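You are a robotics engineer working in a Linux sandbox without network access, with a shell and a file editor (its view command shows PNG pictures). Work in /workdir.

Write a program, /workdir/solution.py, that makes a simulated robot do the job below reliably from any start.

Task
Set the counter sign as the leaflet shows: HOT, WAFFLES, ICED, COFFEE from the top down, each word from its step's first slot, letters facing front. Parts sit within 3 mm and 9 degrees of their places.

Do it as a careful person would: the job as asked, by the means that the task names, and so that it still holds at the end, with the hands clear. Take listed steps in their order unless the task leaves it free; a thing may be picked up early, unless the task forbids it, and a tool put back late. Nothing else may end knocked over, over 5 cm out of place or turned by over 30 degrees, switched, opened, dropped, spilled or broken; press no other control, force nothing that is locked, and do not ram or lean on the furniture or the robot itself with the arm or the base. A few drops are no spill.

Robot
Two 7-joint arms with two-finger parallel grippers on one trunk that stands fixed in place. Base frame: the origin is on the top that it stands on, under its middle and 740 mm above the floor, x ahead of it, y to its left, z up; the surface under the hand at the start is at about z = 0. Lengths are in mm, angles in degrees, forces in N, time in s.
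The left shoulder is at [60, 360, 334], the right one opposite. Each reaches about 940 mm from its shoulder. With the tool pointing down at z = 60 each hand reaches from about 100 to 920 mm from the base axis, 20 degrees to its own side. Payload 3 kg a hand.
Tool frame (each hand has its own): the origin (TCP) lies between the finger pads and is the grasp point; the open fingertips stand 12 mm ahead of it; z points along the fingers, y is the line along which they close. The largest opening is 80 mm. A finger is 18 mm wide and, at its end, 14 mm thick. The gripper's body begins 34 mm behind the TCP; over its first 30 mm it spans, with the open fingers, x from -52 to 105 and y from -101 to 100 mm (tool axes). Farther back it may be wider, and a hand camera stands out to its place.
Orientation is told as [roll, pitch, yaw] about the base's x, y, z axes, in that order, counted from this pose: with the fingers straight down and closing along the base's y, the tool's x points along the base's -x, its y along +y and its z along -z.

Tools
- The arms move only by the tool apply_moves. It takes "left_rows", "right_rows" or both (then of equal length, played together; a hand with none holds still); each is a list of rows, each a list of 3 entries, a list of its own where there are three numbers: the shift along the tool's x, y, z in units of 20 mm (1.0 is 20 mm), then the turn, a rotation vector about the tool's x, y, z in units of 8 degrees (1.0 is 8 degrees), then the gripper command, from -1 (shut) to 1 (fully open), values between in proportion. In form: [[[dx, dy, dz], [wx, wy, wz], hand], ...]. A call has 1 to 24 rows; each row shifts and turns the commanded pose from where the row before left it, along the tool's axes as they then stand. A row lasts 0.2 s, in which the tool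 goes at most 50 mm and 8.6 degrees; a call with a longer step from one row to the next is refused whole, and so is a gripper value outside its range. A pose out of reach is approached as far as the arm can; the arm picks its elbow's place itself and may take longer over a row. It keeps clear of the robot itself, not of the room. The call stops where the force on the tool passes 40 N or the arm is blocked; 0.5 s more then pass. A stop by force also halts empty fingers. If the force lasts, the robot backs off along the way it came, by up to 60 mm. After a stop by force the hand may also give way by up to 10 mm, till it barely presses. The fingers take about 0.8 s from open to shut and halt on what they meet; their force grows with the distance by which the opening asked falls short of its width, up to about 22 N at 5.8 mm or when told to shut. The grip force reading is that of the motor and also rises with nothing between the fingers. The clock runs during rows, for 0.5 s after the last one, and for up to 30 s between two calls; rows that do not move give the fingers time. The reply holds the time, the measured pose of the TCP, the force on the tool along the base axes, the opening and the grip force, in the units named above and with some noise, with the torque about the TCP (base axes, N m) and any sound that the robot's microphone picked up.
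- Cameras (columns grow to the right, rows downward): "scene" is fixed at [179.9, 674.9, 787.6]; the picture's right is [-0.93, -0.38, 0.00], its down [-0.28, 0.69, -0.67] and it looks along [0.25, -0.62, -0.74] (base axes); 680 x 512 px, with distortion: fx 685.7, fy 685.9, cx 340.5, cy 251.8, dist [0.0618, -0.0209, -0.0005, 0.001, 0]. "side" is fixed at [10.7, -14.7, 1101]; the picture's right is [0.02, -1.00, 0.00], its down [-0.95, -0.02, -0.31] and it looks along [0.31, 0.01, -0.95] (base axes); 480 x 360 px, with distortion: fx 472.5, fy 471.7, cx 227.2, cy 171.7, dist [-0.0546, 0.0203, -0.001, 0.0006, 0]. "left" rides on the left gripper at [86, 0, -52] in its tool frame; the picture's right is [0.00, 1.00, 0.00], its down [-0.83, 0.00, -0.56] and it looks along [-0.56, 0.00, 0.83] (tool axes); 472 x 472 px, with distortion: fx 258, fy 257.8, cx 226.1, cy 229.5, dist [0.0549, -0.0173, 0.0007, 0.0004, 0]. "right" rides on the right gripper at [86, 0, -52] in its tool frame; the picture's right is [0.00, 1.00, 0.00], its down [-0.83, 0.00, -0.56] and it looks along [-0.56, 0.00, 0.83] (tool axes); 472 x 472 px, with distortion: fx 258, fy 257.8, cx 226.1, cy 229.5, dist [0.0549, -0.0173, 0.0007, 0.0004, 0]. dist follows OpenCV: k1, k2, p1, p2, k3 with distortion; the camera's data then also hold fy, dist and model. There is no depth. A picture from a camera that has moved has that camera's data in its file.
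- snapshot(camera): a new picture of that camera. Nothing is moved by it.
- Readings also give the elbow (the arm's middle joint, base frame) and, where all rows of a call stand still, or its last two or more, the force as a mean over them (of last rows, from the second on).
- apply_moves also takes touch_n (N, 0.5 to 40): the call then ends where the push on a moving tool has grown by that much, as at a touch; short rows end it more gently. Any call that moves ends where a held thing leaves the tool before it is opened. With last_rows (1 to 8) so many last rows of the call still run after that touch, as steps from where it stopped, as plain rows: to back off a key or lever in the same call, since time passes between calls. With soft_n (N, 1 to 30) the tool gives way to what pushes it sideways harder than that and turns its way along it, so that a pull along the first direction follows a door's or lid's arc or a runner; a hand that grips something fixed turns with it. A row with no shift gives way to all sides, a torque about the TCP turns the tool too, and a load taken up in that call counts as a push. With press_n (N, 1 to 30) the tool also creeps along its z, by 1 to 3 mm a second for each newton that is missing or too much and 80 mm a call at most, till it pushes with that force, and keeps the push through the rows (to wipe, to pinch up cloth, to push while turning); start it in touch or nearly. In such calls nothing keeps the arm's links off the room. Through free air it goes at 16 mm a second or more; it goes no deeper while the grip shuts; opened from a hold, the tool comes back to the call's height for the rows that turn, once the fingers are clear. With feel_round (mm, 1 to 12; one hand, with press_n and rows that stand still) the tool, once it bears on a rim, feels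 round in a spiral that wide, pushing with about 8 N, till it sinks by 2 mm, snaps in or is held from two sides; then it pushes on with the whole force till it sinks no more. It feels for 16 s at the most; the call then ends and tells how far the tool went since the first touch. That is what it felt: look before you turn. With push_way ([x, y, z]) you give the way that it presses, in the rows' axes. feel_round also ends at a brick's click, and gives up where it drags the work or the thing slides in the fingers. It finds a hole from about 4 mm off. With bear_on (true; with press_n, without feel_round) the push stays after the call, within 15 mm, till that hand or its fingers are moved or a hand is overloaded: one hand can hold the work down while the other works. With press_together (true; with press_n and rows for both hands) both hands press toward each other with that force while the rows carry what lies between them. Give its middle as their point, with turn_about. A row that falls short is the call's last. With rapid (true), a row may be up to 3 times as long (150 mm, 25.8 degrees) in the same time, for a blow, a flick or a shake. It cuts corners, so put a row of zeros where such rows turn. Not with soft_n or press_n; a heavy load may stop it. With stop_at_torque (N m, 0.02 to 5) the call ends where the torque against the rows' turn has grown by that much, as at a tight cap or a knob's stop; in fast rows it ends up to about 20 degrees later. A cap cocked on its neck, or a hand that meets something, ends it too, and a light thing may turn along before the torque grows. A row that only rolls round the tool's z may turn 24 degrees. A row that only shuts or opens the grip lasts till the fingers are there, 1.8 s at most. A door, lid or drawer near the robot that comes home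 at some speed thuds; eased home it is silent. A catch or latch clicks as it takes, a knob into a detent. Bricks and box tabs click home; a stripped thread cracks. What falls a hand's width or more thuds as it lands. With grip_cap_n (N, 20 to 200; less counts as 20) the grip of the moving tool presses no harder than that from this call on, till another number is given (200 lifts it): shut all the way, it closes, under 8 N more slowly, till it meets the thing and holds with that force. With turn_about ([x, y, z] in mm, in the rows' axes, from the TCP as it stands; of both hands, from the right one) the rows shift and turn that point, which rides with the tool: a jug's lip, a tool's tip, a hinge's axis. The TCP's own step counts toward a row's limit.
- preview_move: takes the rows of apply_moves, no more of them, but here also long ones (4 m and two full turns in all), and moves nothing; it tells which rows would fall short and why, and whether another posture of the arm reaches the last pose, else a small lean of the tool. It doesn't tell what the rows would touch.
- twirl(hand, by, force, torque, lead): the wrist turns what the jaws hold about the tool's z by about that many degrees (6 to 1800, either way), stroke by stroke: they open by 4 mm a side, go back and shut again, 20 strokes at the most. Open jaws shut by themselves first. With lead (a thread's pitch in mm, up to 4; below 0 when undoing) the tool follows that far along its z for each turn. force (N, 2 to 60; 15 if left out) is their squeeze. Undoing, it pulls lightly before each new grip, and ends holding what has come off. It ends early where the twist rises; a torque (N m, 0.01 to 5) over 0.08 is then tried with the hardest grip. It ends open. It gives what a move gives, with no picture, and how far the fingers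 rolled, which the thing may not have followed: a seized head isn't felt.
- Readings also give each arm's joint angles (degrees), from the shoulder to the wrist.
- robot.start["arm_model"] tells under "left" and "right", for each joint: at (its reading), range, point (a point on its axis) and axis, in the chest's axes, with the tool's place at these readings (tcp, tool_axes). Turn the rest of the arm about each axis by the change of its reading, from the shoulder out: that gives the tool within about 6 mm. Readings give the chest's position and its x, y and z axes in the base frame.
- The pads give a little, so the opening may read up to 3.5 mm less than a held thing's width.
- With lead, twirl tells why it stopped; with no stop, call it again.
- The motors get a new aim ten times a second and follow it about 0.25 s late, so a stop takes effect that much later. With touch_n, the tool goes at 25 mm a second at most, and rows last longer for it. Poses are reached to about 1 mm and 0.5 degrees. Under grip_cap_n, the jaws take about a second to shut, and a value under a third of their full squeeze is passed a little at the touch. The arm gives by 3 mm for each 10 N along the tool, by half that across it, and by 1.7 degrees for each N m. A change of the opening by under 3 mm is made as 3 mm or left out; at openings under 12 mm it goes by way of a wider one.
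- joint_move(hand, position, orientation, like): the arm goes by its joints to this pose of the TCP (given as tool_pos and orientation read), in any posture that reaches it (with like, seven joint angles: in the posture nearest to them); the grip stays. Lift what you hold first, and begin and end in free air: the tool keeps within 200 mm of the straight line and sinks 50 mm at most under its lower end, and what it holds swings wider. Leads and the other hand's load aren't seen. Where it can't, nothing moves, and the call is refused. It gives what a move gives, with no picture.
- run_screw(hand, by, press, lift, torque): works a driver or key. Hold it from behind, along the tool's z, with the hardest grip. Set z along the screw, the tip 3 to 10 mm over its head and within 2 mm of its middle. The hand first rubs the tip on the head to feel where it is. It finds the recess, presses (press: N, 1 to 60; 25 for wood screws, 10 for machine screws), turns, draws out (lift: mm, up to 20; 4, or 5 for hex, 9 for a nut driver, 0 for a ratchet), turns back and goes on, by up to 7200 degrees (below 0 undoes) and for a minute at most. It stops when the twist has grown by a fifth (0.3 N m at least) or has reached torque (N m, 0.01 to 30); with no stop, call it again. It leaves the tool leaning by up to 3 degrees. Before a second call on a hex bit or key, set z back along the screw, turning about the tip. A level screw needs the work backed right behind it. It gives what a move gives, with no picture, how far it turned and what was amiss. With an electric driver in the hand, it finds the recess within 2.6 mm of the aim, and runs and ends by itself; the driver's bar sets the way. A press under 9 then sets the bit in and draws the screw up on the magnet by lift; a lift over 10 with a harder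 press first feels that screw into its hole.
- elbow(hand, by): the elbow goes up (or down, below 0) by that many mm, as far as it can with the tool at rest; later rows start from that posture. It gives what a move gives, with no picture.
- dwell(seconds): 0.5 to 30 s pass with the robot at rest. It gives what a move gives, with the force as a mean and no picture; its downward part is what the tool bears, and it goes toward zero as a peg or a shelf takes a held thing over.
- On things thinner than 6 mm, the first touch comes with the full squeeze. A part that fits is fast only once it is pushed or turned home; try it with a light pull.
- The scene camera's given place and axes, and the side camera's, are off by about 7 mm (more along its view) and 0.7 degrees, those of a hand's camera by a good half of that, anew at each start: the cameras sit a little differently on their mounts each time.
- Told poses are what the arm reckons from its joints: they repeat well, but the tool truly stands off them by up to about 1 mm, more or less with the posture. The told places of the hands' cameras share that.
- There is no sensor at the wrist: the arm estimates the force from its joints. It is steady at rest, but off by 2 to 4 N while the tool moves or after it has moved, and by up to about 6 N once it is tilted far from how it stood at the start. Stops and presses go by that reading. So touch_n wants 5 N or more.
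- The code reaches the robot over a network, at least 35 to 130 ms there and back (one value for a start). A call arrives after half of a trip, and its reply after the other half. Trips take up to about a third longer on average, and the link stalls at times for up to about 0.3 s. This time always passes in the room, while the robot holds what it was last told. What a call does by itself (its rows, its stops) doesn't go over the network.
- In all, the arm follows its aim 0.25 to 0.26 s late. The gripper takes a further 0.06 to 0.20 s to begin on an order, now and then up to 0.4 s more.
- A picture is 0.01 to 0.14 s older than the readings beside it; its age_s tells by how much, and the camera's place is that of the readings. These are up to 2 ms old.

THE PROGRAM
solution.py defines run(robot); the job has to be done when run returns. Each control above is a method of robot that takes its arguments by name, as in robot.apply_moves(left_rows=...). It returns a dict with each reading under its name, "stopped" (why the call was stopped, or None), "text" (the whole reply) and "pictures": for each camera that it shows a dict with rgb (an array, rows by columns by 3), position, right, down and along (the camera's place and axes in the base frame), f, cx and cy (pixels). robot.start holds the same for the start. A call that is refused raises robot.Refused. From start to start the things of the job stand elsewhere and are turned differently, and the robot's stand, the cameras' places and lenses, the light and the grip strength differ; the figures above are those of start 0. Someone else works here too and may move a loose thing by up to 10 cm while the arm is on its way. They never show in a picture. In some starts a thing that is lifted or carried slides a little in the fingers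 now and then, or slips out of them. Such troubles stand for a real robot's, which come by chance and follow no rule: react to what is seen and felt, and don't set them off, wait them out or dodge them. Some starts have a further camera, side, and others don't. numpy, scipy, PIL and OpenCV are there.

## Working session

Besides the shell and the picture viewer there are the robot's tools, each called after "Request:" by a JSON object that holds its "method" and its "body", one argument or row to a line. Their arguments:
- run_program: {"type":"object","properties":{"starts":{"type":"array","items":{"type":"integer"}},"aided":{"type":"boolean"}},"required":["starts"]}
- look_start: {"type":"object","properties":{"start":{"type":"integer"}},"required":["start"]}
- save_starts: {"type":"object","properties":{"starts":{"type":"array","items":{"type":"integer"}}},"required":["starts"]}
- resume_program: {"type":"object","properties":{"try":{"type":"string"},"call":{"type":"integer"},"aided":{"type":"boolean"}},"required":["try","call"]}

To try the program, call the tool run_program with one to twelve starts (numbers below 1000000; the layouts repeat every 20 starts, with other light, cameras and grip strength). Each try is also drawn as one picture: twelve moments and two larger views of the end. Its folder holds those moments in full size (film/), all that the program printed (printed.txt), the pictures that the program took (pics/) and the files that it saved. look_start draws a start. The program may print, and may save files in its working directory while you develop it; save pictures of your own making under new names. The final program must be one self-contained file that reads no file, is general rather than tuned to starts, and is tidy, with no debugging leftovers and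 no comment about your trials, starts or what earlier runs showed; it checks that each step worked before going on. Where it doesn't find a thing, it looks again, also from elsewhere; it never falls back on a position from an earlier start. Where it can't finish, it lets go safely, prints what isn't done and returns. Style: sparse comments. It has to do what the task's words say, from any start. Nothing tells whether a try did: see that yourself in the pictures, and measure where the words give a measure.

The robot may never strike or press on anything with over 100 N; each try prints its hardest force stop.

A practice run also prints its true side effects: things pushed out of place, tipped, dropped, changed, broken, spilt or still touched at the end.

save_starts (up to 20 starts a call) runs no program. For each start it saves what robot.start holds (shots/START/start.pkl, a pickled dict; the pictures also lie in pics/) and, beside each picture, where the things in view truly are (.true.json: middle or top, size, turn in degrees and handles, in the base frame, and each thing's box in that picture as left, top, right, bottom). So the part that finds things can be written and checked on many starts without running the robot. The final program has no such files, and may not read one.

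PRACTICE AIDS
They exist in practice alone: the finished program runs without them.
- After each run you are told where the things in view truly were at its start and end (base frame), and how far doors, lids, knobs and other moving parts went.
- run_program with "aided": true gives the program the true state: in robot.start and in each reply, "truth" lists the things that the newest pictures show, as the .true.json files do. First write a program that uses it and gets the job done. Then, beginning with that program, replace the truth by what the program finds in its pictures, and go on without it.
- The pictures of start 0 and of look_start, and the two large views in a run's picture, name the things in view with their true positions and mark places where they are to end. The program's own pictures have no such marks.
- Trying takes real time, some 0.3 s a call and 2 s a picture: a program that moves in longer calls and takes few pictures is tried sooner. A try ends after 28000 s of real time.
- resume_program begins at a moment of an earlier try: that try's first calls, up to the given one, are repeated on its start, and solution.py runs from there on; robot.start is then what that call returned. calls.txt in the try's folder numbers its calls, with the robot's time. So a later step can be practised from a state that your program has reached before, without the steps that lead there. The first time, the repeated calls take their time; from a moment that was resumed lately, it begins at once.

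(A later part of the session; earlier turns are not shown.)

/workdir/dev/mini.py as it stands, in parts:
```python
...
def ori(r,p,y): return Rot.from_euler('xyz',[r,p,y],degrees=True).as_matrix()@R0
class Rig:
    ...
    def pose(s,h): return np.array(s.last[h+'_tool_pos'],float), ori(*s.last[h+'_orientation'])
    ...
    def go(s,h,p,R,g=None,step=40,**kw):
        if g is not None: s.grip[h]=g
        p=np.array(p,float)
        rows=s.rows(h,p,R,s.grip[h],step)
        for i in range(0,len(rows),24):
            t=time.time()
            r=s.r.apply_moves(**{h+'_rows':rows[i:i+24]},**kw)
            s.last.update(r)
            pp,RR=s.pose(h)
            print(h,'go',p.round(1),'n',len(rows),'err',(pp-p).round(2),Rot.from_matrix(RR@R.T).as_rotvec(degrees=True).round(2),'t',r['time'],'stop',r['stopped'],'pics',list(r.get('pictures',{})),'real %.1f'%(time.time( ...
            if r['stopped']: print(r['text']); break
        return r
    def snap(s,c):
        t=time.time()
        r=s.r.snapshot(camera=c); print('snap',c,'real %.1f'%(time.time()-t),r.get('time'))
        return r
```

View /workdir/view/a.png

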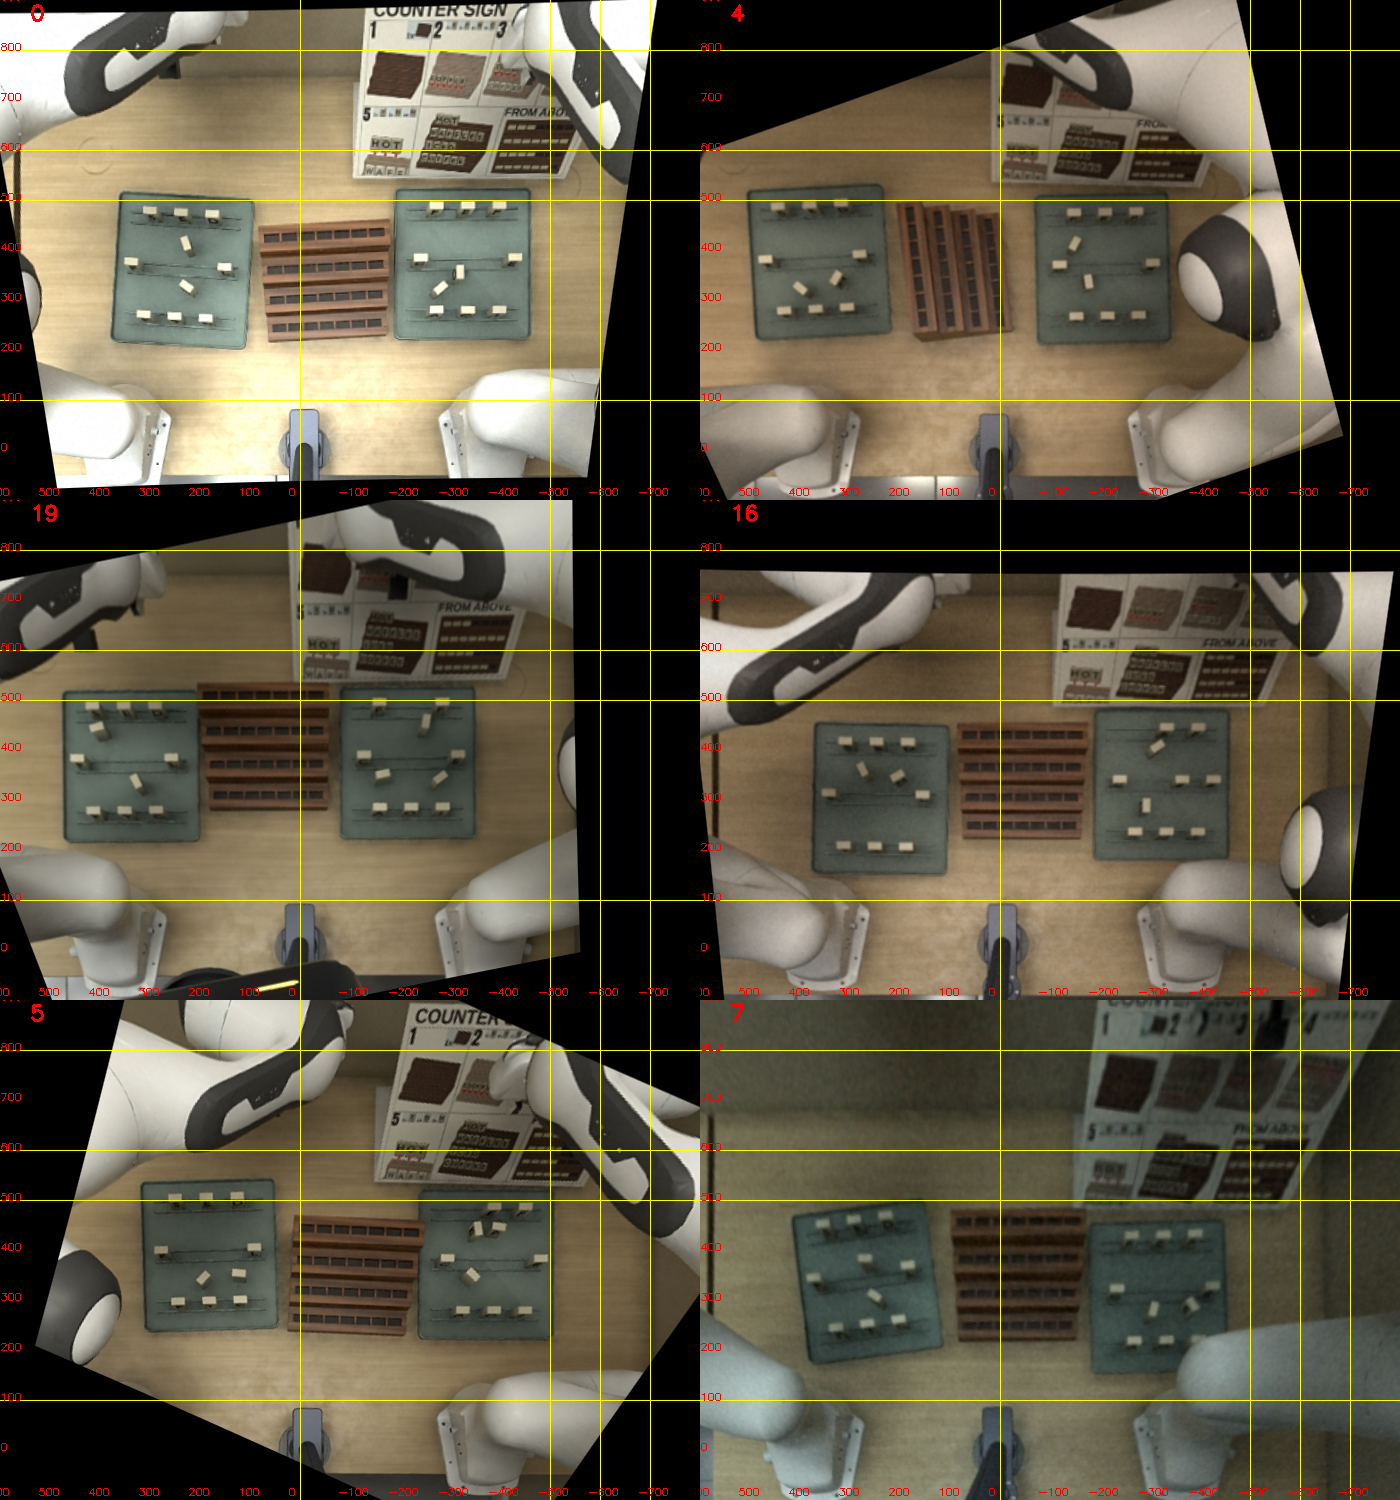

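View /workdir/view/b.png

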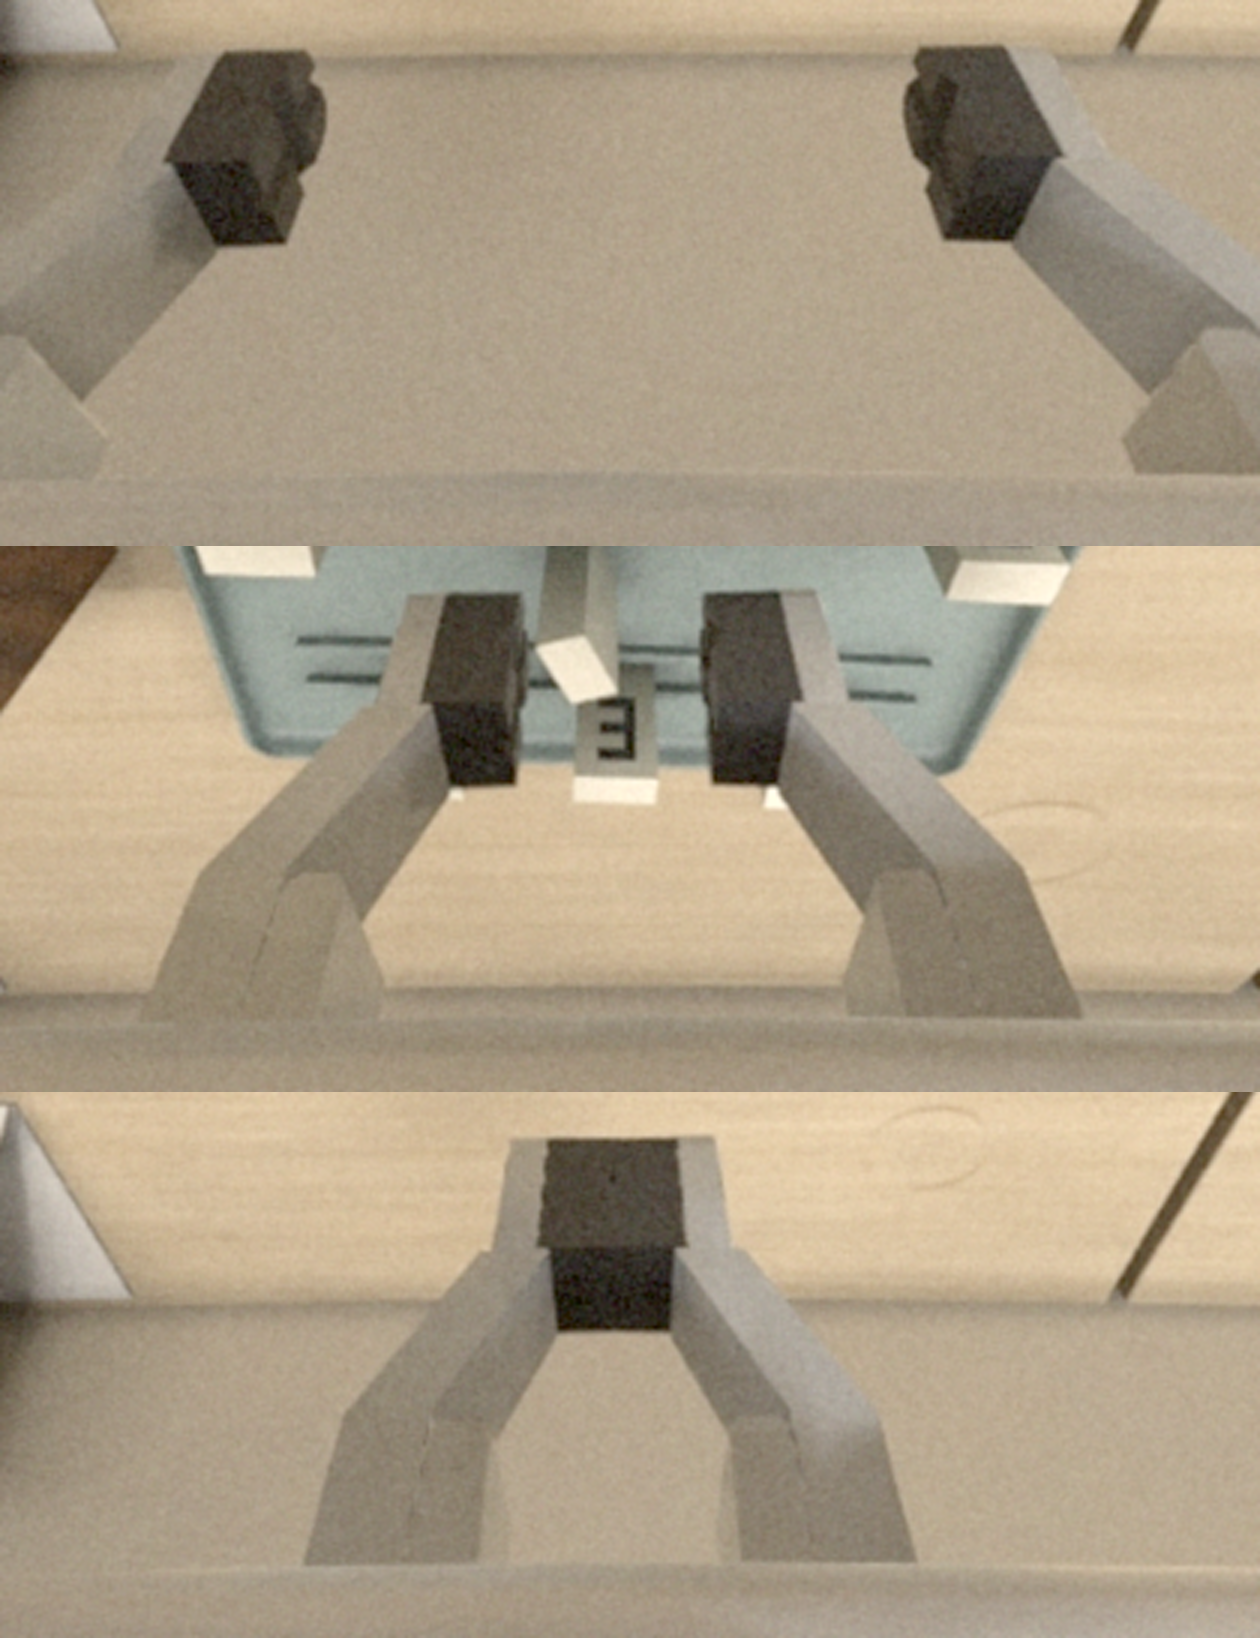

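```bash
cd /workdir; cat dev/mini.py > solution.py; cat >> solution.py <<'E'
def W(x,y,z,s=(311.9,-39.6,-87.0)):
    a=np.radians(s[2]); return np.array([s[0]+np.cos(a)*x-np.sin(a)*y,s[1]+np.sin(a)*x+np.cos(a)*y,z])
def L(p,s=(311.9,-39.6,-87.0)):
    a=np.radians(s[2]); d=p[:2]-s[:2]; return np.array([np.cos(a)*d[0]+np.sin(a)*d[1],-np.sin(a)*d[0]+np.cos(a)*d[1],p[2]])
def run(robot):
    g=Rig(robot); h='left'
    R=ori(0,0,-87)
    def creep(d,n,tag,k=3):
        Rr=g.pose(h)[1]; f0=np.array(g.last[h+'_ft_force'])
        for i in range(n):
            r=robot.apply_moves(left_rows=[[list(Rr.T@d/20/k),[0,0,0],g.grip[h]]]*k); g.last.update(r)
            f=np.array(r[h+'_ft_force'])
            print('   ',tag,L(g.pose(h)[0]).round(1),f,r[h+'_ft_torque'],r['stopped'])
            if abs((f-f0)@d)/np.linalg.norm(d)>5.5: break
    g.go(h,W(0,69,250),R,-1)
    g.go(h,W(0,85,146),R)
    creep(np.array([0,0,-1.]),12,'tip')
    g.go(h,W(0,23,160),R)
    back=W(0,1,0)-W(0,0,0)
    for dep in (2,6,10,20):
        g.go(h,W(0,22,128+12-dep),R)
        creep(back,16,'riser%d'%dep)
        g.go(h,W(0,22,128+12-dep),R)
    g.go(h,W(0,-23,150),R)
    g.go(h,W(0,-23,99),R)
    creep(np.array([0,0,-1.]),12,'body')
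    g.go(h,W(0,-23,200),R)
    g.go(h,W(0,0,200),ori(0,0,3))
    g.go(h,W(0,-10,200),ori(0,0,3))
    g.snap('scene')
E
```

```text
(no output)
```

Request:
{"method": "run_program", "body": {
  "starts": [0]
}}

```text
start 0: the program ran to its end; ended at 110 s after 90 calls; force stops 0; side effects: none; picture: runs/003_start0/film.png
truly, at the start (base frame, mm): sign stand middle [312.0, -40.0, 64.0], turned -87.0 degrees; letter c tile middle [253.0, 190.0, 26.0], turned -94.0 degrees; letter o tile middle [268.0, -313.0, 26.0], turned -90.0 degrees; letter f tile middle [362.0, 333.0, 26.0], turned -94.0 degrees; letter f tile middle [260.0, 309.0, 26.0], turned -94.0 degrees; letter e tile middle [456.0, 237.0, 26.0], turned -94.0 degrees; letter e tile middle [368.0, -403.0, 26.0], turned -90.0 degrees; letter i tile middle [268.0, -373.0, 26.0], turned -90.0 degrees; letter c tile middle [368.0, -223.0, 26.0], turned -90.0 degrees; letter e tile middle [468.0, -313.0, 26.0], turned -90.0 degrees; letter d tile middle [452.0, 177.0, 26.0], turned -94.0 degrees; letter w tile middle [397.0, 227.0, 26.0], turned 19.0 degrees; letter a tile middle [268.0, -253.0, 26.0], turned -90.0 degrees; letter f tile middle [468.0, -253.0, 26.0], turned -90.0 degrees; letter f tile middle [468.0, -373.0, 26.0], turned -90.0 degrees; letter l tile middle [351.0, 153.0, 26.0], turned -94.0 degrees
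truly, at the end (base frame, mm): sign stand middle [312.0, -40.0, 64.0], turned -87.0 degrees; letter c tile middle [253.0, 190.0, 26.0], turned -94.0 degrees; letter o tile middle [268.0, -313.0, 26.0], turned -90.0 degrees; letter f tile middle [362.0, 333.0, 26.0], turned -94.0 degrees; letter f tile middle [260.0, 309.0, 26.0], turned -94.0 degrees; letter e tile middle [456.0, 237.0, 26.0], turned -94.0 degrees; letter e tile middle [368.0, -403.0, 26.0], turned -90.0 degrees; letter i tile middle [268.0, -373.0, 26.0], turned -90.0 degrees; letter c tile middle [368.0, -223.0, 26.0], turned -90.0 degrees; letter e tile middle [468.0, -313.0, 26.0], turned -90.0 degrees; letter d tile middle [452.0, 177.0, 26.0], turned -94.0 degrees; letter w tile middle [397.0, 227.0, 26.0], turned 19.0 degrees; letter a tile middle [268.0, -253.0, 26.0], turned -90.0 degrees; letter f tile middle [468.0, -253.0, 26.0], turned -90.0 degrees; letter f tile middle [468.0, -373.0, 26.0], turned -90.0 degrees; letter l tile middle [351.0, 153.0, 26.0], turned -94.0 degrees
7, 0.12] None
    riser20 [  0.6  25.  120.2] [-0.3  0.4 -0.4] [-0.02, -0.03, 0.12] None
    riser20 [  0.   25.7 120. ] [-0.5  0.3 -0.3] [0.01, -0.11, 0.09] None
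    riser20 [  0.8  27.  119.9] [-0.9  0.2 -0.8] [-0.03, -0.09, 0.11] None
    riser20 [  0.5  27.9 120.1] [-0.8  0.2 -0.9] [-0.04, -0.1, 0.08] None
    riser20 [  0.5  27.8 120.1] [-0.7  0.2 -0.8] [-0.04, -0.09, 0.07] None
    riser20 [1.000e-01 2.860e+01 1.198e+02] [-1.2 -0.6 -1.1] [0.03, -0.18, 0.1] None
    riser20 [  0.6  29.8 120.3] [-1.8 -0.7 -0.3] [0.04, -0.2, 0.06] None
    riser20 [  0.6  29.8 120.3] [-3.9 -1.7 -0.5] [0.06, -0.23, 0.08] None
    riser20 [  0.6  29.8 120.3] [-6.3 -2.6 -0.2] [0.08, -0.23, 0.08] None
left go [333.9 -38.4 120. ] n 1 err [ 2.23  0.35 -1.  ] [-0.4   0.08  0.2 ] t 90.3 stop None pics [] real 0.3 [32.4, 12.4, 21.7, 140.7, -9.3, 27.7, -25.0] [0.5, -2.0, -0.4] 0.0 16.1
left go [288.9 -40.8 150. ] n 2 err [ 0.07 -0.2   0.4 ] [0.2  0.01 0.2 ] t 91.6 stop None pics [] real 0.3 [34.0, 4.6, 25.8, 144.7, -4.0, 31.4, -23.7] [1.3, -0.8, -1.5] 0.0 17.4
left go [288.9 -40.8  99. ] n 2 err [ 0.07  0.3  -0.5 ] [-0.09 -0.1  -0.4 ] t 92.7 stop None pics [] real 0.3 [35.5, 13.1, 22.8, 144.6, -12.8, 23.6, -17.9] [1.6, -0.1, 0.0] 0.0 16.2
    body [ -0.4 -22.8  98.2] [ 2.  -0.8  0.3] [0.03, 0.15, 0.11] None
    body [ -0.1 -22.7  97.3] [ 1.8 -0.8  0.2] [0.05, 0.14, 0.03] None
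    body [ -0.2 -22.8  96.2] [ 1.5 -1.   0.7] [0.06, 0.09, -0.01] None
    body [ -0.1 -22.6  95. ] [ 1.9 -0.8  0.6] [-0.03, 0.18, -0.01] None
    body [ -0.1 -22.6  95.1] [ 1.9 -0.8  0.7] [0.0, 0.18, 0.0] None
    body [ -0.1 -22.6  93.9] [ 1.3 -1.1  1. ] [0.12, 0.12, 0.01] None
    body [ -0.1 -22.7  93.4] [ 1.1 -1.   2.6] [0.11, -0.02, 0.05] None
    body [ -0.1 -22.4  93.2] [ 1.4 -0.2  5.5] [0.1, -0.18, 0.08] None
    body [ -0.1 -22.4  93.1] [ 1.4 -0.1  5.5] [0.08, -0.16, 0.1] None
    body [  0.3 -22.3  92.9] [3.3 1.4 8.1] [0.12, -0.23, 0.14] None
left go [288.9 -40.8 200. ] n 3 err [ 0.57  0.1  -3.2 ] [ 0.16  0.81 -0.2 ] t 106.2 stop None pics [] real 0.3 [32.3, -2.3, 27.9, 143.3, 2.7, 39.3, -29.1] [0.5, -0.3, -2.3] 0.0 16.2
left go [311.9 -39.6 200. ] n 11 err [-0.1  0.3  0.1] [-0.21  0.19  0.  ] t 109.1 stop None pics [] real 0.9 [29.1, -1.3, 28.6, 141.8, 1.4, 39.2, 59.6] [-0.9, -0.5, -0.5] 0.0 16.7
left go [301.9 -40.1 200. ] n 1 err [0.19 0.12 0.1 ] [ 0.41 -0.18 -0.2 ] t 109.9 stop None pics [] real 0.2 [29.7, -1.9, 29.3, 142.3, 0.9, 39.6, 61.0] [3.2, -0.4, -0.5] 0.0 16.0
snap scene real 0.8 None
```

```bash
cd /workdir; cut -c1-110 $(ls -d runs/*|tail -1)/printed.txt
```

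```text
left go [380.8 -36.  250. ] n 11 err [-0.61 -0.31 -0.2 ] [ 0.12 -0.29 -0.1 ] t 3.0 stop None pics [] real 0.8 
left go [396.8 -35.2 146. ] n 3 err [-0.18  0.15  0.7 ] [-0.11  0.19 -0.  ] t 4.2 stop None pics [] real 0.3 [
    tip [ -0.   85.6 145.2] [ 1.  -1.   0.4] [0.1, 0.17, 0.04] None
    tip [ -0.   85.6 144.2] [ 1.  -1.1  0.3] [0.13, 0.11, 0.04] None
    tip [ -0.   85.6 144.2] [ 1.  -1.1  0.3] [0.14, 0.11, 0.03] None
    tip [-1.000e-01  8.560e+01  1.431e+02] [ 0.3 -1.2  0.7] [0.14, 0.01, 0.05] None
    tip [ -0.   85.4 142.3] [ 0.1 -1.4  0.4] [0.21, -0.06, 0.09] None
    tip [-1.000e-01  8.560e+01  1.412e+02] [ 0.5 -1.4  0.7] [0.2, 0.01, 0.07] None
    tip [1.000e-01 8.560e+01 1.404e+02] [ 0.8 -1.1  1.4] [0.18, 0.03, 0.12] None
    tip [1.000e-01 8.560e+01 1.404e+02] [ 0.4 -0.6  3.2] [0.19, 0.04, 0.12] None
    tip [1.000e-01 8.560e+01 1.404e+02] [-0.3  0.1  5.6] [0.23, 0.05, 0.12] None
left go [334.9 -38.4 160. ] n 2 err [-0.47  0.3  -2.1 ] [-0.2  -0.01  0.  ] t 16.4 stop None pics [] real 0.3 
left go [333.9 -38.4 138. ] n 1 err [-0.37 -0.55  0.4 ] [0.38 0.32 0.  ] t 17.3 stop None pics [] real 0.2 [32
    riser2 [  0.2  22.9 138. ] [-0.1 -1.7  0.2] [0.26, -0.07, 0.04] None
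    riser2 [  1.   24.4 138.1] [-0.1 -1.5  0.1] [0.17, 0.01, 0.06] None
    riser2 [  0.4  25.2 138.1] [-0.3 -1.8 -0.3] [0.2, -0.04, 0.08] None
    riser2 [  0.5  25.1 138. ] [-0.3 -1.8 -0.4] [0.2, -0.05, 0.07] None
    riser2 [ -0.   26.2 138.1] [-0.4 -1.3 -0.8] [0.11, -0.08, 0.03] None
    riser2 [  0.5  27.6 138. ] [-0.6 -1.  -1.1] [0.09, -0.09, 0.06] None
    riser2 [  0.2  28.2 138. ] [-0.8 -0.9 -1.1] [0.03, -0.13, 0.07] None
    riser2 [-1.000e-01  2.940e+01  1.378e+02] [-0.6 -0.6 -1. ] [0.01, -0.14, 0.07] None
    riser2 [  0.8  30.8 137.9] [-0.1 -0.5 -1.4] [-0.02, -0.03, 0.02] None
    riser2 [  0.8  30.7 137.9] [-0.1 -0.5 -1.4] [-0.02, -0.02, 0.01] None
    riser2 [  0.3  31.5 137.7] [-0.3 -0.8 -1.5] [0.03, -0.05, -0.04] None
    riser2 [  1.   32.4 137.9] [-1.6 -1.1 -1.4] [0.12, 0.03, 0.02] None
    riser2 [  1.   32.4 137.9] [-3.3 -1.9 -1.5] [0.12, 0.04, 0.01] None
    riser2 [  1.   32.5 137.9] [-5.8 -2.7 -1.2] [0.12, 0.05, 0.03] None
left go [333.9 -38.4 138. ] n 1 err [ 3.03  0.95 -0.1 ] [ 0.02 -0.3   0.4 ] t 35.6 stop None pics [] real 0.5 
left go [333.9 -38.4 134. ] n 1 err [-1.07 -0.05  0.4 ] [ 0.01 -0.2  -0.1 ] t 36.4 stop None pics [] real 0.2 
    riser6 [  0.6  22.3 134.5] [ 1.   0.3 -0.1] [0.12, 0.1, 0.04] None
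    riser6 [  0.   23.3 134.3] [0.9 0.2 0. ] [0.1, 0.12, 0.01] None
    riser6 [  0.   23.2 134.3] [ 0.9  0.1 -0.1] [0.1, 0.12, -0.02] None
    riser6 [-1.000e-01  2.430e+01  1.344e+02] [ 0.7 -0.2  0.2] [0.1, 0.02, 0.02] None
    riser6 [  0.8  25.4 134.5] [ 0.5 -0.1 -0.4] [0.09, 0.06, 0.01] None
    riser6 [  0.3  26.4 134.5] [ 0.3  0.3 -1.2] [0.05, 0.04, 0.06] None
    riser6 [  0.   27.3 134.4] [ 0.4 -0.2 -1.1] [0.03, 0.0, 0.03] None
    riser6 [  0.3  28.7 134.3] [-0.1  0.2 -0.8] [0.03, -0.08, -0.12] None
    riser6 [  0.3  28.7 134.4] [-0.1  0.2 -0.8] [0.05, -0.08, -0.09] None
    riser6 [  0.9  29.9 134.1] [ 0.3  0.4 -1.4] [-0.03, -0.05, 0.0] None
    riser6 [  0.2  30.8 133.9] [ 0.  -0.4 -1.6] [0.01, -0.05, -0.02] None
    riser6 [ -0.2  32.1 134.1] [ 0.4 -0.3 -1.5] [0.04, 0.03, 0.01] None
    riser6 [  0.7  32.4 133.8] [-1.6 -0.6 -1.1] [-0.03, 0.03, 0.08] None
    riser6 [  0.7  32.4 133.9] [-2.4 -0.7 -1. ] [-0.03, 0.02, 0.08] None
    riser6 [  0.7  32.5 133.9] [-4.6 -1.7 -1.3] [-0.08, 0.04, 0.08] None
left go [333.9 -38.4 134. ] n 1 err [2.03 0.55 0.1 ] [-0.09 -0.2  -0.1 ] t 55.9 stop None pics [] real 0.3 [32
left go [333.9 -38.4 130. ] n 1 err [ 0.23 -0.35  0.3 ] [-0.22  0.39 -0.1 ] t 56.7 stop None pics [] real 0.2 
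    riser10 [-1.000e-01  2.320e+01  1.306e+02] [ 0.  -0.1  0.2] [-0.05, -0.05, 0.03] None
    riser10 [-1.000e-01  2.310e+01  1.306e+02] [ 0.  -0.1  0.2] [-0.05, -0.04, 0.02] None
    riser10 [ -0.4  24.2 130.5] [ 0.2 -0.3 -0.2] [0.03, -0.02, 0.04] None
    riser10 [1.000e-01 2.550e+01 1.303e+02] [ 0.  -0.3 -0.4] [-0.02, -0.06, 0.02] None
    riser10 [-1.000e-01  2.630e+01  1.302e+02] [ 0.2 -0.5 -0.6] [-0.01, -0.01, 0.06] None
    riser10 [ -0.6  27.5 130. ] [-0.1 -0.4 -0.2] [0.0, -0.11, 0.03] None
    riser10 [ -0.2  28.5 130.2] [-0.6 -0.3 -0.5] [0.06, -0.18, -0.01] None
    riser10 [-1.000e-01  2.850e+01  1.303e+02] [-0.6 -0.3 -0.5] [0.07, -0.17, 0.01] None
    riser10 [  0.5  29.9 130.3] [ 0.  -0.3 -0.5] [0.01, -0.03, 0.14] None
    riser10 [  0.   30.8 130.1] [ 0.1 -0.5 -0.2] [0.01, -0.02, 0.11] None
    riser10 [ -0.2  31.6 130.2] [ 0.2 -0.5 -0.7] [0.02, -0.03, 0.1] None
    riser10 [  0.4  32.5 130. ] [-1.7  0.   0.1] [-0.04, -0.06, 0.17] None
    riser10 [  0.4  32.5 130.1] [-2.9 -1.2 -0.3] [-0.04, -0.05, 0.16] None
    riser10 [  0.4  32.5 130.1] [-5.3 -2.   0. ] [-0.05, -0.02, 0.17] None
left go [333.9 -38.4 130. ] n 1 err [1.93 0.85 0.3 ] [ 0.01 -0.1   0.3 ] t 75.0 stop None pics [] real 0.3 [32
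left go [333.9 -38.4 120. ] n 1 err [-0.37 -0.65  0.1 ] [ 0.39  0.12 -0.2 ] t 75.8 stop None pics [] real 0.2 
    riser20 [ -0.   22.5 119.1] [ 0.4 -0.5  0.8] [0.17, 0.03, 0.13] None
    riser20 [  0.7  23.9 119.2] [0.1 0.  0.9] [0.11, 0.07, 0.12] None
    riser20 [  0.6  25.  120.2] [-0.3  0.4 -0.4] [-0.02, -0.03, 0.12] None
    riser20 [  0.   25.7 120. ] [-0.5  0.3 -0.3] [0.01, -0.11, 0.09] None
    riser20 [  0.8  27.  119.9] [-0.9  0.2 -0.8] [-0.03, -0.09, 0.11] None
    riser20 [  0.5  27.9 120.1] [-0.8  0.2 -0.9] [-0.04, -0.1, 0.08] None
    riser20 [  0.5  27.8 120.1] [-0.7  0.2 -0.8] [-0.04, -0.09, 0.07] None
    riser20 [1.000e-01 2.860e+01 1.198e+02] [-1.2 -0.6 -1.1] [0.03, -0.18, 0.1] None
    riser20 [  0.6  29.8 120.3] [-1.8 -0.7 -0.3] [0.04, -0.2, 0.06] None
    riser20 [  0.6  29.8 120.3] [-3.9 -1.7 -0.5] [0.06, -0.23, 0.08] None
    riser20 [  0.6  29.8 120.3] [-6.3 -2.6 -0.2] [0.08, -0.23, 0.08] None
left go [333.9 -38.4 120. ] n 1 err [ 2.23  0.35 -1.  ] [-0.4   0.08  0.2 ] t 90.3 stop None pics [] real 0.3 
left go [288.9 -40.8 150. ] n 2 err [ 0.07 -0.2   0.4 ] [0.2  0.01 0.2 ] t 91.6 stop None pics [] real 0.3 [34
left go [288.9 -40.8  99. ] n 2 err [ 0.07  0.3  -0.5 ] [-0.09 -0.1  -0.4 ] t 92.7 stop None pics [] real 0.3 
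    body [ -0.4 -22.8  98.2] [ 2.  -0.8  0.3] [0.03, 0.15, 0.11] None
    body [ -0.1 -22.7  97.3] [ 1.8 -0.8  0.2] [0.05, 0.14, 0.03] None
    body [ -0.2 -22.8  96.2] [ 1.5 -1.   0.7] [0.06, 0.09, -0.01] None
    body [ -0.1 -22.6  95. ] [ 1.9 -0.8  0.6] [-0.03, 0.18, -0.01] None
    body [ -0.1 -22.6  95.1] [ 1.9 -0.8  0.7] [0.0, 0.18, 0.0] None
    body [ -0.1 -22.6  93.9] [ 1.3 -1.1  1. ] [0.12, 0.12, 0.01] None
    body [ -0.1 -22.7  93.4] [ 1.1 -1.   2.6] [0.11, -0.02, 0.05] None
    body [ -0.1 -22.4  93.2] [ 1.4 -0.2  5.5] [0.1, -0.18, 0.08] None
    body [ -0.1 -22.4  93.1] [ 1.4 -0.1  5.5] [0.08, -0.16, 0.1] None
    body [  0.3 -22.3  92.9] [3.3 1.4 8.1] [0.12, -0.23, 0.14] None
left go [288.9 -40.8 200. ] n 3 err [ 0.57  0.1  -3.2 ] [ 0.16  0.81 -0.2 ] t 106.2 stop None pics [] real 0.3
left go [311.9 -39.6 200. ] n 11 err [-0.1  0.3  0.1] [-0.21  0.19  0.  ] t 109.1 stop None pics [] real 0.9 [
left go [301.9 -40.1 200. ] n 1 err [0.19 0.12 0.1 ] [ 0.41 -0.18 -0.2 ] t 109.9 stop None pics [] real 0.2 [2
snap scene real 0.8 None
```

```bash
cd /workdir; cat dev/mini.py > solution.py; cat >> solution.py <<'E'
def run(robot):
    np.set_printoptions(suppress=True,linewidth=200)
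    g=Rig(robot); h='left'
    R=ori(0,0,-90)
    P=np.array([330,0,200.])
    g.go(h,P,R,-1)
    def mv(rows,tag,**kw):
        r=robot.apply_moves(left_rows=[[list(R.T@np.array(d,float)/20),[0,0,0],-1] for d in rows],**kw); g.last.update(r)
        print(tag,(g.pose(h)[0]-P).round(1),np.array(r['left_orientation']),np.array(r['left_joint angles']),r['time'])
    for i in range(2): mv([[0,0,0]]*3,'zero')
    for i in range(4):
        mv([[0,0,10]],'up'); mv([[0,0,-10]],'dn')
    for i in range(2):
        mv([[0,0,10]]+[[0,0,-1]]*10,'updn')
    for i in range(2):
        mv([[10,0,0]]+[[-1,0,0]]*10,'side')
    for i in range(14): mv([[.25,0,0]],'x%.2f'%(.25*(i+1)))
    mv([[-3.5,0,0]],'back')
    for i in range(14): mv([[0,0,-.5]],'z%.2f'%(.5*(i+1)))
    mv([[0,0,7]],'back')
    for i in range(3):
        mv([[0,0,-1]]*5,'touch',touch_n=6); mv([[0,0,5]],'back')
    r=robot.dwell(seconds=2); print(r['left_tool_pos'])
    print(robot.preview_move(left_rows=[[[0,-8,0],[0,0,0],1],[[15,0,0],[0,0,0],1],[[0,0,7],[0,0,0],1]])['text'])
    print(robot.preview_move(left_rows=[[[0,0,0],[0,0,-30],1]]))
    print(robot.preview_move(left_rows=[[[0,0,1],[0,0,0],1]]))
E
```

```text
(no output)
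```

Request:
{"method": "run_program", "body": {
  "starts": [0]
}}

```text
start 0: the program ran to its end; ended at 59 s after 55 calls; force stops 0; side effects: none; picture: runs/004_start0/film.png
truly, at the start (base frame, mm): sign stand middle [312.0, -40.0, 64.0], turned -87.0 degrees; letter c tile middle [253.0, 190.0, 26.0], turned -94.0 degrees; letter o tile middle [268.0, -313.0, 26.0], turned -90.0 degrees; letter f tile middle [362.0, 333.0, 26.0], turned -94.0 degrees; letter f tile middle [260.0, 309.0, 26.0], turned -94.0 degrees; letter e tile middle [456.0, 237.0, 26.0], turned -94.0 degrees; letter e tile middle [368.0, -403.0, 26.0], turned -90.0 degrees; letter i tile middle [268.0, -373.0, 26.0], turned -90.0 degrees; letter c tile middle [368.0, -223.0, 26.0], turned -90.0 degrees; letter e tile middle [468.0, -313.0, 26.0], turned -90.0 degrees; letter d tile middle [452.0, 177.0, 26.0], turned -94.0 degrees; letter w tile middle [397.0, 227.0, 26.0], turned 19.0 degrees; letter a tile middle [268.0, -253.0, 26.0], turned -90.0 degrees; letter f tile middle [468.0, -253.0, 26.0], turned -90.0 degrees; letter f tile middle [468.0, -373.0, 26.0], turned -90.0 degrees; letter l tile middle [351.0, 153.0, 26.0], turned -94.0 degrees
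truly, at the end (base frame, mm): sign stand middle [312.0, -40.0, 64.0], turned -87.0 degrees; letter c tile middle [253.0, 190.0, 26.0], turned -94.0 degrees; letter o tile middle [268.0, -313.0, 26.0], turned -90.0 degrees; letter f tile middle [362.0, 333.0, 26.0], turned -94.0 degrees; letter f tile middle [260.0, 309.0, 26.0], turned -94.0 degrees; letter e tile middle [456.0, 237.0, 26.0], turned -94.0 degrees; letter e tile middle [368.0, -403.0, 26.0], turned -90.0 degrees; letter i tile middle [268.0, -373.0, 26.0], turned -90.0 degrees; letter c tile middle [368.0, -223.0, 26.0], turned -90.0 degrees; letter e tile middle [468.0, -313.0, 26.0], turned -90.0 degrees; letter d tile middle [452.0, 177.0, 26.0], turned -94.0 degrees; letter w tile middle [397.0, 227.0, 26.0], turned 19.0 degrees; letter a tile middle [268.0, -253.0, 26.0], turned -90.0 degrees; letter f tile middle [468.0, -253.0, 26.0], turned -90.0 degrees; letter f tile middle [468.0, -373.0, 26.0], turned -90.0 degrees; letter l tile middle [351.0, 153.0, 26.0], turned -94.0 degrees
 [-0.3 -0.1 -1.4] [ -0.1   0.  -90.1] [ 32.   -4.6  21.4 145.9   2.7  38.5 -39. ] 37.6
z1.50 [-0.3 -0.1 -1.4] [ -0.1   0.  -90.1] [ 32.   -4.6  21.4 145.9   2.8  38.5 -39. ] 38.5
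z2.00 [-0.6 -0.2 -2.5] [ -0.1   0.  -90.1] [ 32.   -4.4  21.4 145.9   2.7  38.3 -38.9] 39.3
z2.50 [-0.6 -0.2 -2.5] [ -0.1   0.  -90.1] [ 32.   -4.4  21.4 145.9   2.7  38.3 -38.9] 40.1
z3.00 [-0.5 -0.3 -3.5] [ -0.1   0.  -90.1] [ 32.   -4.3  21.4 145.9   2.6  38.1 -38.9] 41.0
z3.50 [-0.5 -0.3 -3.4] [ -0.1   0.  -90.1] [ 32.   -4.3  21.4 145.9   2.6  38.1 -38.9] 41.8
z4.00 [-0.7 -0.1 -4.7] [ -0.1   0.  -90.1] [ 32.   -4.1  21.4 146.    2.5  38.  -38.8] 42.7
z4.50 [-0.6 -0.1 -4.6] [ -0.1   0.  -90.1] [ 32.   -4.2  21.4 146.    2.5  38.  -38.8] 43.5
z5.00 [-0.7 -0.2 -5.6] [ -0.1   0.  -90.1] [ 32.   -4.   21.4 146.    2.5  37.8 -38.7] 44.4
z5.50 [-0.6 -0.2 -5.5] [ -0.1   0.  -90.1] [ 32.   -4.   21.4 146.    2.5  37.8 -38.7] 45.2
z6.00 [-0.5 -0.3 -6.7] [ -0.1   0.  -90.1] [ 32.   -3.9  21.4 146.    2.4  37.6 -38.7] 46.0
z6.50 [-0.4 -0.3 -6.6] [ -0.1   0.  -90.1] [ 32.   -3.9  21.4 146.    2.4  37.6 -38.7] 46.9
z7.00 [-0.6 -0.2 -7.6] [ -0.1   0.  -90.1] [ 32.   -3.7  21.4 146.1   2.3  37.5 -38.6] 47.7
back [-0.6  0.1 -0.5] [ -0.1   0.  -90.1] [ 32.   -4.7  21.4 145.8   2.9  38.7 -39. ] 48.5
touch [-0.3 -0.2 -5.3] [ -0.1   0.  -90.1] [ 32.   -4.   21.4 146.    2.5  37.9 -38.8] 50.2
back [-0.6  0.1 -0.4] [ -0.1   0.  -90.1] [ 32.   -4.7  21.4 145.8   2.8  38.6 -39. ] 51.0
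touch [-0.4 -0.3 -5.2] [ -0.1   0.  -90.1] [ 31.9  -4.   21.4 145.9   2.5  37.9 -38.8] 52.6
back [-0.5  0.  -0.6] [ -0.1   0.  -90.1] [ 32.   -4.7  21.4 145.8   2.8  38.6 -39. ] 53.5
touch [-0.3 -0.3 -5.3] [ -0.1   0.  -90.2] [ 31.9  -4.   21.4 145.9   2.5  37.9 -38.8] 55.1
back [-0.7  0.1  0. ] [ -0.1   0.  -90.1] [ 32.   -4.8  21.4 145.8   2.9  38.7 -39.1] 56.0
[329.4, -0.0, 199.9]
left hand would fall short: row 2, 3 (row 2: joint 2, 4 at its end (1 is at the shoulder); short by 158.0 mm and 0.0 degrees; no clear posture reaches the last pose from here)
{'stopped': None, 'text': "left hand would fall short: row 1 (row 1: the arm would meet the robot's body; short by 0.0 mm and 40.0 degrees; another posture of the arm reaches the last pose)", 'left hand would fall short': "row 1 (row 1: the arm would meet the robot's body; short by 0.0 mm and 40.0 degrees; another posture of the arm reaches the last pose)", 'pictures': {}}
{'stopped': None, 'text': 'every row is in reach', 'every row is in reach': '', 'pictures': {}}
```

```bash
cd /workdir; cut -c1-700 $(ls -d runs/*|tail -1)/printed.txt | head -46
```

```text
left go [330.   0. 200.] n 11 err [-0.3  0.3 -0.5] [ 0.1 -0.  -0.3] t 2.8 stop None pics [] real 0.8 [32.2, -4.7, 21.2, 145.8, 2.6, 38.7, -39.1] [1.1, 0.2, -0.4] 0.0 16.1
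zero [ 0.2  0.5 -0.2] [ -0.1   0.  -90.1] [ 32.2  -4.7  21.1 145.8   2.8  38.7 -39.1] 4.1
zero [ 0.2  0.5 -0.3] [ -0.1   0.  -90.1] [ 32.2  -4.7  21.1 145.8   2.8  38.7 -39.1] 5.3
up [ 0.2  0.4 10.2] [  0.    0.  -90.2] [ 32.3  -6.1  21.  145.4   3.4  40.4 -39.6] 6.1
dn [ 0.5 -0.2 -0.3] [ -0.1   0.  -90.1] [ 32.1  -4.6  21.2 145.7   2.7  38.7 -39. ] 7.0
up [0.  0.1 9.5] [ -0.1   0.  -90.2] [ 32.2  -6.   21.1 145.4   3.4  40.3 -39.6] 7.8
dn [ 0.5 -0.1 -0.2] [ -0.1   0.  -90.1] [ 32.1  -4.6  21.2 145.6   2.7  38.8 -39. ] 8.7
up [ 0.3 -0.3 10.2] [  0.    0.  -90.2] [ 32.2  -6.   21.1 145.3   3.4  40.4 -39.6] 9.5
dn [ 0.4 -0.2 -0.1] [ -0.1   0.  -90.1] [ 32.1  -4.6  21.2 145.6   2.7  38.8 -39. ] 10.3
up [ 0.1 -0.1  9.4] [  0.    0.  -90.2] [ 32.2  -6.   21.1 145.4   3.4  40.3 -39.5] 11.2
dn [ 0.4 -0.4  0.2] [ -0.1   0.  -90.1] [ 32.1  -4.7  21.2 145.6   2.8  38.8 -39. ] 12.0
updn [ 0.3 -0.4 -0.3] [ -0.1   0.  -90.1] [ 32.   -4.6  21.3 145.7   2.7  38.7 -39. ] 14.8
updn [ 0.3 -0.4 -0.3] [ -0.1   0.  -90.1] [ 32.   -4.6  21.3 145.7   2.7  38.7 -39. ] 17.7
side [ 0.4 -0.2 -0.7] [ -0.1   0.  -90.1] [ 32.   -4.6  21.3 145.7   2.7  38.6 -39. ] 20.5
side [ 0.2  0.2 -0.1] [ -0.1   0.  -90.1] [ 32.   -4.7  21.3 145.8   2.8  38.7 -39.1] 23.4
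x0.25 [ 0.3  0.3 -0.2] [ -0.1   0.  -90.1] [ 32.   -4.7  21.3 145.8   2.8  38.7 -39.1] 24.2
x0.50 [ 0.3  0.2 -0.2] [ -0.1   0.  -90.1] [ 32.   -4.7  21.3 145.8   2.8  38.7 -39.1] 25.1
x0.75 [ 0.3  0.2 -0.2] [ -0.1   0.  -90.1] [ 32.   -4.7  21.3 145.8   2.8  38.7 -39.1] 25.9
x1.00 [ 1.4 -0.1 -0.3] [ -0.1   0.  -90.1] [ 31.9  -4.5  21.3 145.6   2.7  38.7 -39.1] 26.7
x1.25 [ 1.1 -0.3 -0.2] [ -0.1   0.  -90.1] [ 32.   -4.6  21.3 145.6   2.7  38.7 -39.1] 27.6
x1.50 [ 1.1 -0.3 -0.2] [ -0.1   0.  -90.1] [ 32.   -4.6  21.3 145.6   2.7  38.7 -39.1] 28.4
x1.75 [ 2.   0.1 -0.3] [ -0.1   0.  -90.1] [ 31.9  -4.5  21.2 145.6   2.7  38.7 -39.2] 29.2
x2.00 [ 1.9  0.  -0.4] [ -0.1   0.  -90.1] [ 31.9  -4.5  21.2 145.6   2.7  38.7 -39.2] 30.1
x2.25 [ 1.9  0.  -0.4] [ -0.1   0.  -90.1] [ 31.9  -4.5  21.2 145.6   2.7  38.7 -39.2] 30.9
x2.50 [ 1.9  0.  -0.4] [ -0.1   0.  -90.1] [ 31.9  -4.5  21.2 145.6   2.7  38.7 -39.2] 31.7
x2.75 [ 1.9  0.  -0.4] [ -0.1   0.  -90.1] [ 31.9  -4.5  21.2 145.6   2.7  38.7 -39.2] 32.6
x3.00 [ 1.9  0.  -0.4] [ -0.1   0.  -90.1] [ 31.9  -4.5  21.2 145.6   2.7  38.7 -39.2] 33.5
x3.25 [ 2.9  0.7 -0.4] [ -0.1   0.  -90.1] [ 31.8  -4.5  21.2 145.5   2.7  38.7 -39.3] 34.3
x3.50 [ 2.8  0.6 -0.4] [ -0.1   0.  -90.1] [ 31.8  -4.5  21.2 145.5   2.7  38.7 -39.3] 35.1
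back [-0.8 -0.1 -0.3] [ -0.1   0.  -90.1] [ 32.   -4.7  21.4 145.8   2.8  38.6 -39. ] 36.0
z0.50 [-0.8 -0.1 -0.4] [ -0.1   0.  -90.1] [ 32.   -4.7  21.4 145.8   2.8  38.7 -39. ] 36.8
z1.00 [-0.3 -0.1 -1.4] [ -0.1   0.  -90.1] [ 32.   -4.6  21.4 145.9   2.7  38.5 -39. ] 37.6
z1.50 [-0.3 -0.1 -1.4] [ -0.1   0.  -90.1] [ 32.   -4.6  21.4 145.9   2.8  38.5 -39. ] 38.5
z2.00 [-0.6 -0.2 -2.5] [ -0.1   0.  -90.1] [ 32.   -4.4  21.4 145.9   2.7  38.3 -38.9] 39.3
z2.50 [-0.6 -0.2 -2.5] [ -0.1   0.  -90.1] [ 32.   -4.4  21.4 145.9   2.7  38.3 -38.9] 40.1
z3.00 [-0.5 -0.3 -3.5] [ -0.1   0.  -90.1] [ 32.   -4.3  21.4 145.9   2.6  38.1 -38.9] 41.0
z3.50 [-0.5 -0.3 -3.4] [ -0.1   0.  -90.1] [ 32.   -4.3  21.4 145.9   2.6  38.1 -38.9] 41.8
z4.00 [-0.7 -0.1 -4.7] [ -0.1   0.  -90.1] [ 32.   -4.1  21.4 146.    2.5  38.  -38.8] 42.7
z4.50 [-0.6 -0.1 -4.6] [ -0.1   0.  -90.1] [ 32.   -4.2  21.4 146.    2.5  38.  -38.8] 43.5
z5.00 [-0.7 -0.2 -5.6] [ -0.1   0.  -90.1] [ 32.   -4.   21.4 146.    2.5  37.8 -38.7] 44.4
z5.50 [-0.6 -0.2 -5.5] [ -0.1   0.  -90.1] [ 32.   -4.   21.4 146.    2.5  37.8 -38.7] 45.2
z6.00 [-0.5 -0.3 -6.7] [ -0.1   0.  -90.1] [ 32.   -3.9  21.4 146.    2.4  37.6 -38.7] 46.0
z6.50 [-0.4 -0.3 -6.6] [ -0.1   0.  -90.1] [ 32.   -3.9  21.4 146.    2.4  37.6 -38.7] 46.9
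z7.00 [-0.6 -0.2 -7.6] [ -0.1   0.  -90.1] [ 32.   -3.7  21.4 146.1   2.3  37.5 -38.6] 47.7
back [-0.6  0.1 -0.5] [ -0.1   0.  -90.1] [ 32.   -4.7  21.4 145.8   2.9  38.7 -39. ] 48.5
touch [-0.3 -0.2 -5.3] [ -0.1   0.  -90.1] [ 32.   -4.   21.4 146.    2.5  37.9 -38.8] 50.2
```

```bash
cd /workdir; cat dev/mini.py | sed "s/            print(h,'go'/            if 0: print(h,'go'/; s/; print('snap'.*//" > solution.py; cat >> solution.py <<'E'
def W(x,y,z,s=(311.9,-39.6,-87.0)):
    a=np.radians(s[2]); return np.array([s[0]+np.cos(a)*x-np.sin(a)*y,s[1]+np.sin(a)*x+np.cos(a)*y,z])
def L(p,s=(311.9,-39.6,-87.0)):
    a=np.radians(s[2]); d=p[:2]-s[:2]; return np.array([np.cos(a)*d[0]+np.sin(a)*d[1],-np.sin(a)*d[0]+np.cos(a)*d[1],p[2]])
def run(robot):
    np.set_printoptions(suppress=True,linewidth=200)
    f=open('out.txt','w')
    g=Rig(robot); h='left'; log=[]
    def snap(tag):
        q=g.snap(h); log.append((tag,{k:v for k,v in g.last.items() if k!='pictures'},q.get('truth'),dict(q['pictures'][h])))
    def say(tag):
        r=g.last; print(tag,L(g.pose(h)[0]).round(1),r['left_orientation'],r['left_ft_force'],r['left_finger_gap'],r['left_grip_force'],r['stopped'],r['time'],file=f)
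    R=ori(0,0,-94)
    g.go(h,[452,177,200],R,30/40-1)
    g.go(h,[452,177,90],R); snap('hover')
    g.go(h,[452,177,49.4],R); snap('around'); say('around')
    g.go(h,g.pose(h)[0],R,-1); snap('shut'); say('shut')
    g.go(h,[452,177,200],R); snap('lifted'); say('lifted')
    R=ori(0,0,-87)
    g.go(h,W(-31,-23,200),R); snap('over')
    g.go(h,W(-31,-23,150),R); snap('over2')
    z0=60+45.4
    g.go(h,W(-31,-23,z0+3),R); snap('low')
    cmd=W(-31,-23,z0+3)
    def mv(ds,gr=-1,**kw):
        r=robot.apply_moves(left_rows=[[list(R.T@np.array(d,float)/20),[0,0,0],gr] for d in ds],**kw); g.last.update(r); return r
    for dx,dy in [(0,0),(.6,0),(1.2,0),(-.6,0),(-1.2,0),(0,.6),(0,1.2),(0,-.6),(0,-1.2)]:
        t=W(-31+dx,-23+dy,z0+1.5)
        for i in range(4):
            e=t-g.pose(h)[0]
            if np.hypot(*e[:2])<.2 and abs(e[2])<1: break
            mv([e+[0,0,4],[0,0,-2],[0,0,-2]])
        say('at %s %s (%d)'%(dx,dy,i))
        mv([[0,0,-1]]*4); say('    down')
        snap('down %s %s'%(dx,dy))
        mv([[0,0,4]])
    t=W(-31+1.5,-23+1.5,z0+1.5); mv([t-g.pose(h)[0]]); say('pre-feel')
    r=mv([[0,0,0]]*3,press_n=6,feel_round=3); say('feel'); print(r['text'][-700:],file=f); snap('feel')
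    mv([[0,0,0]]*3,17.5/40-1); say('open'); snap('open')
    mv([[0,0,20]]*2,17.5/40-1); say('up'); snap('up')
    pickle.dump(log,open('log.pkl','wb')); f.close()
E
```

```text
(no output)
```

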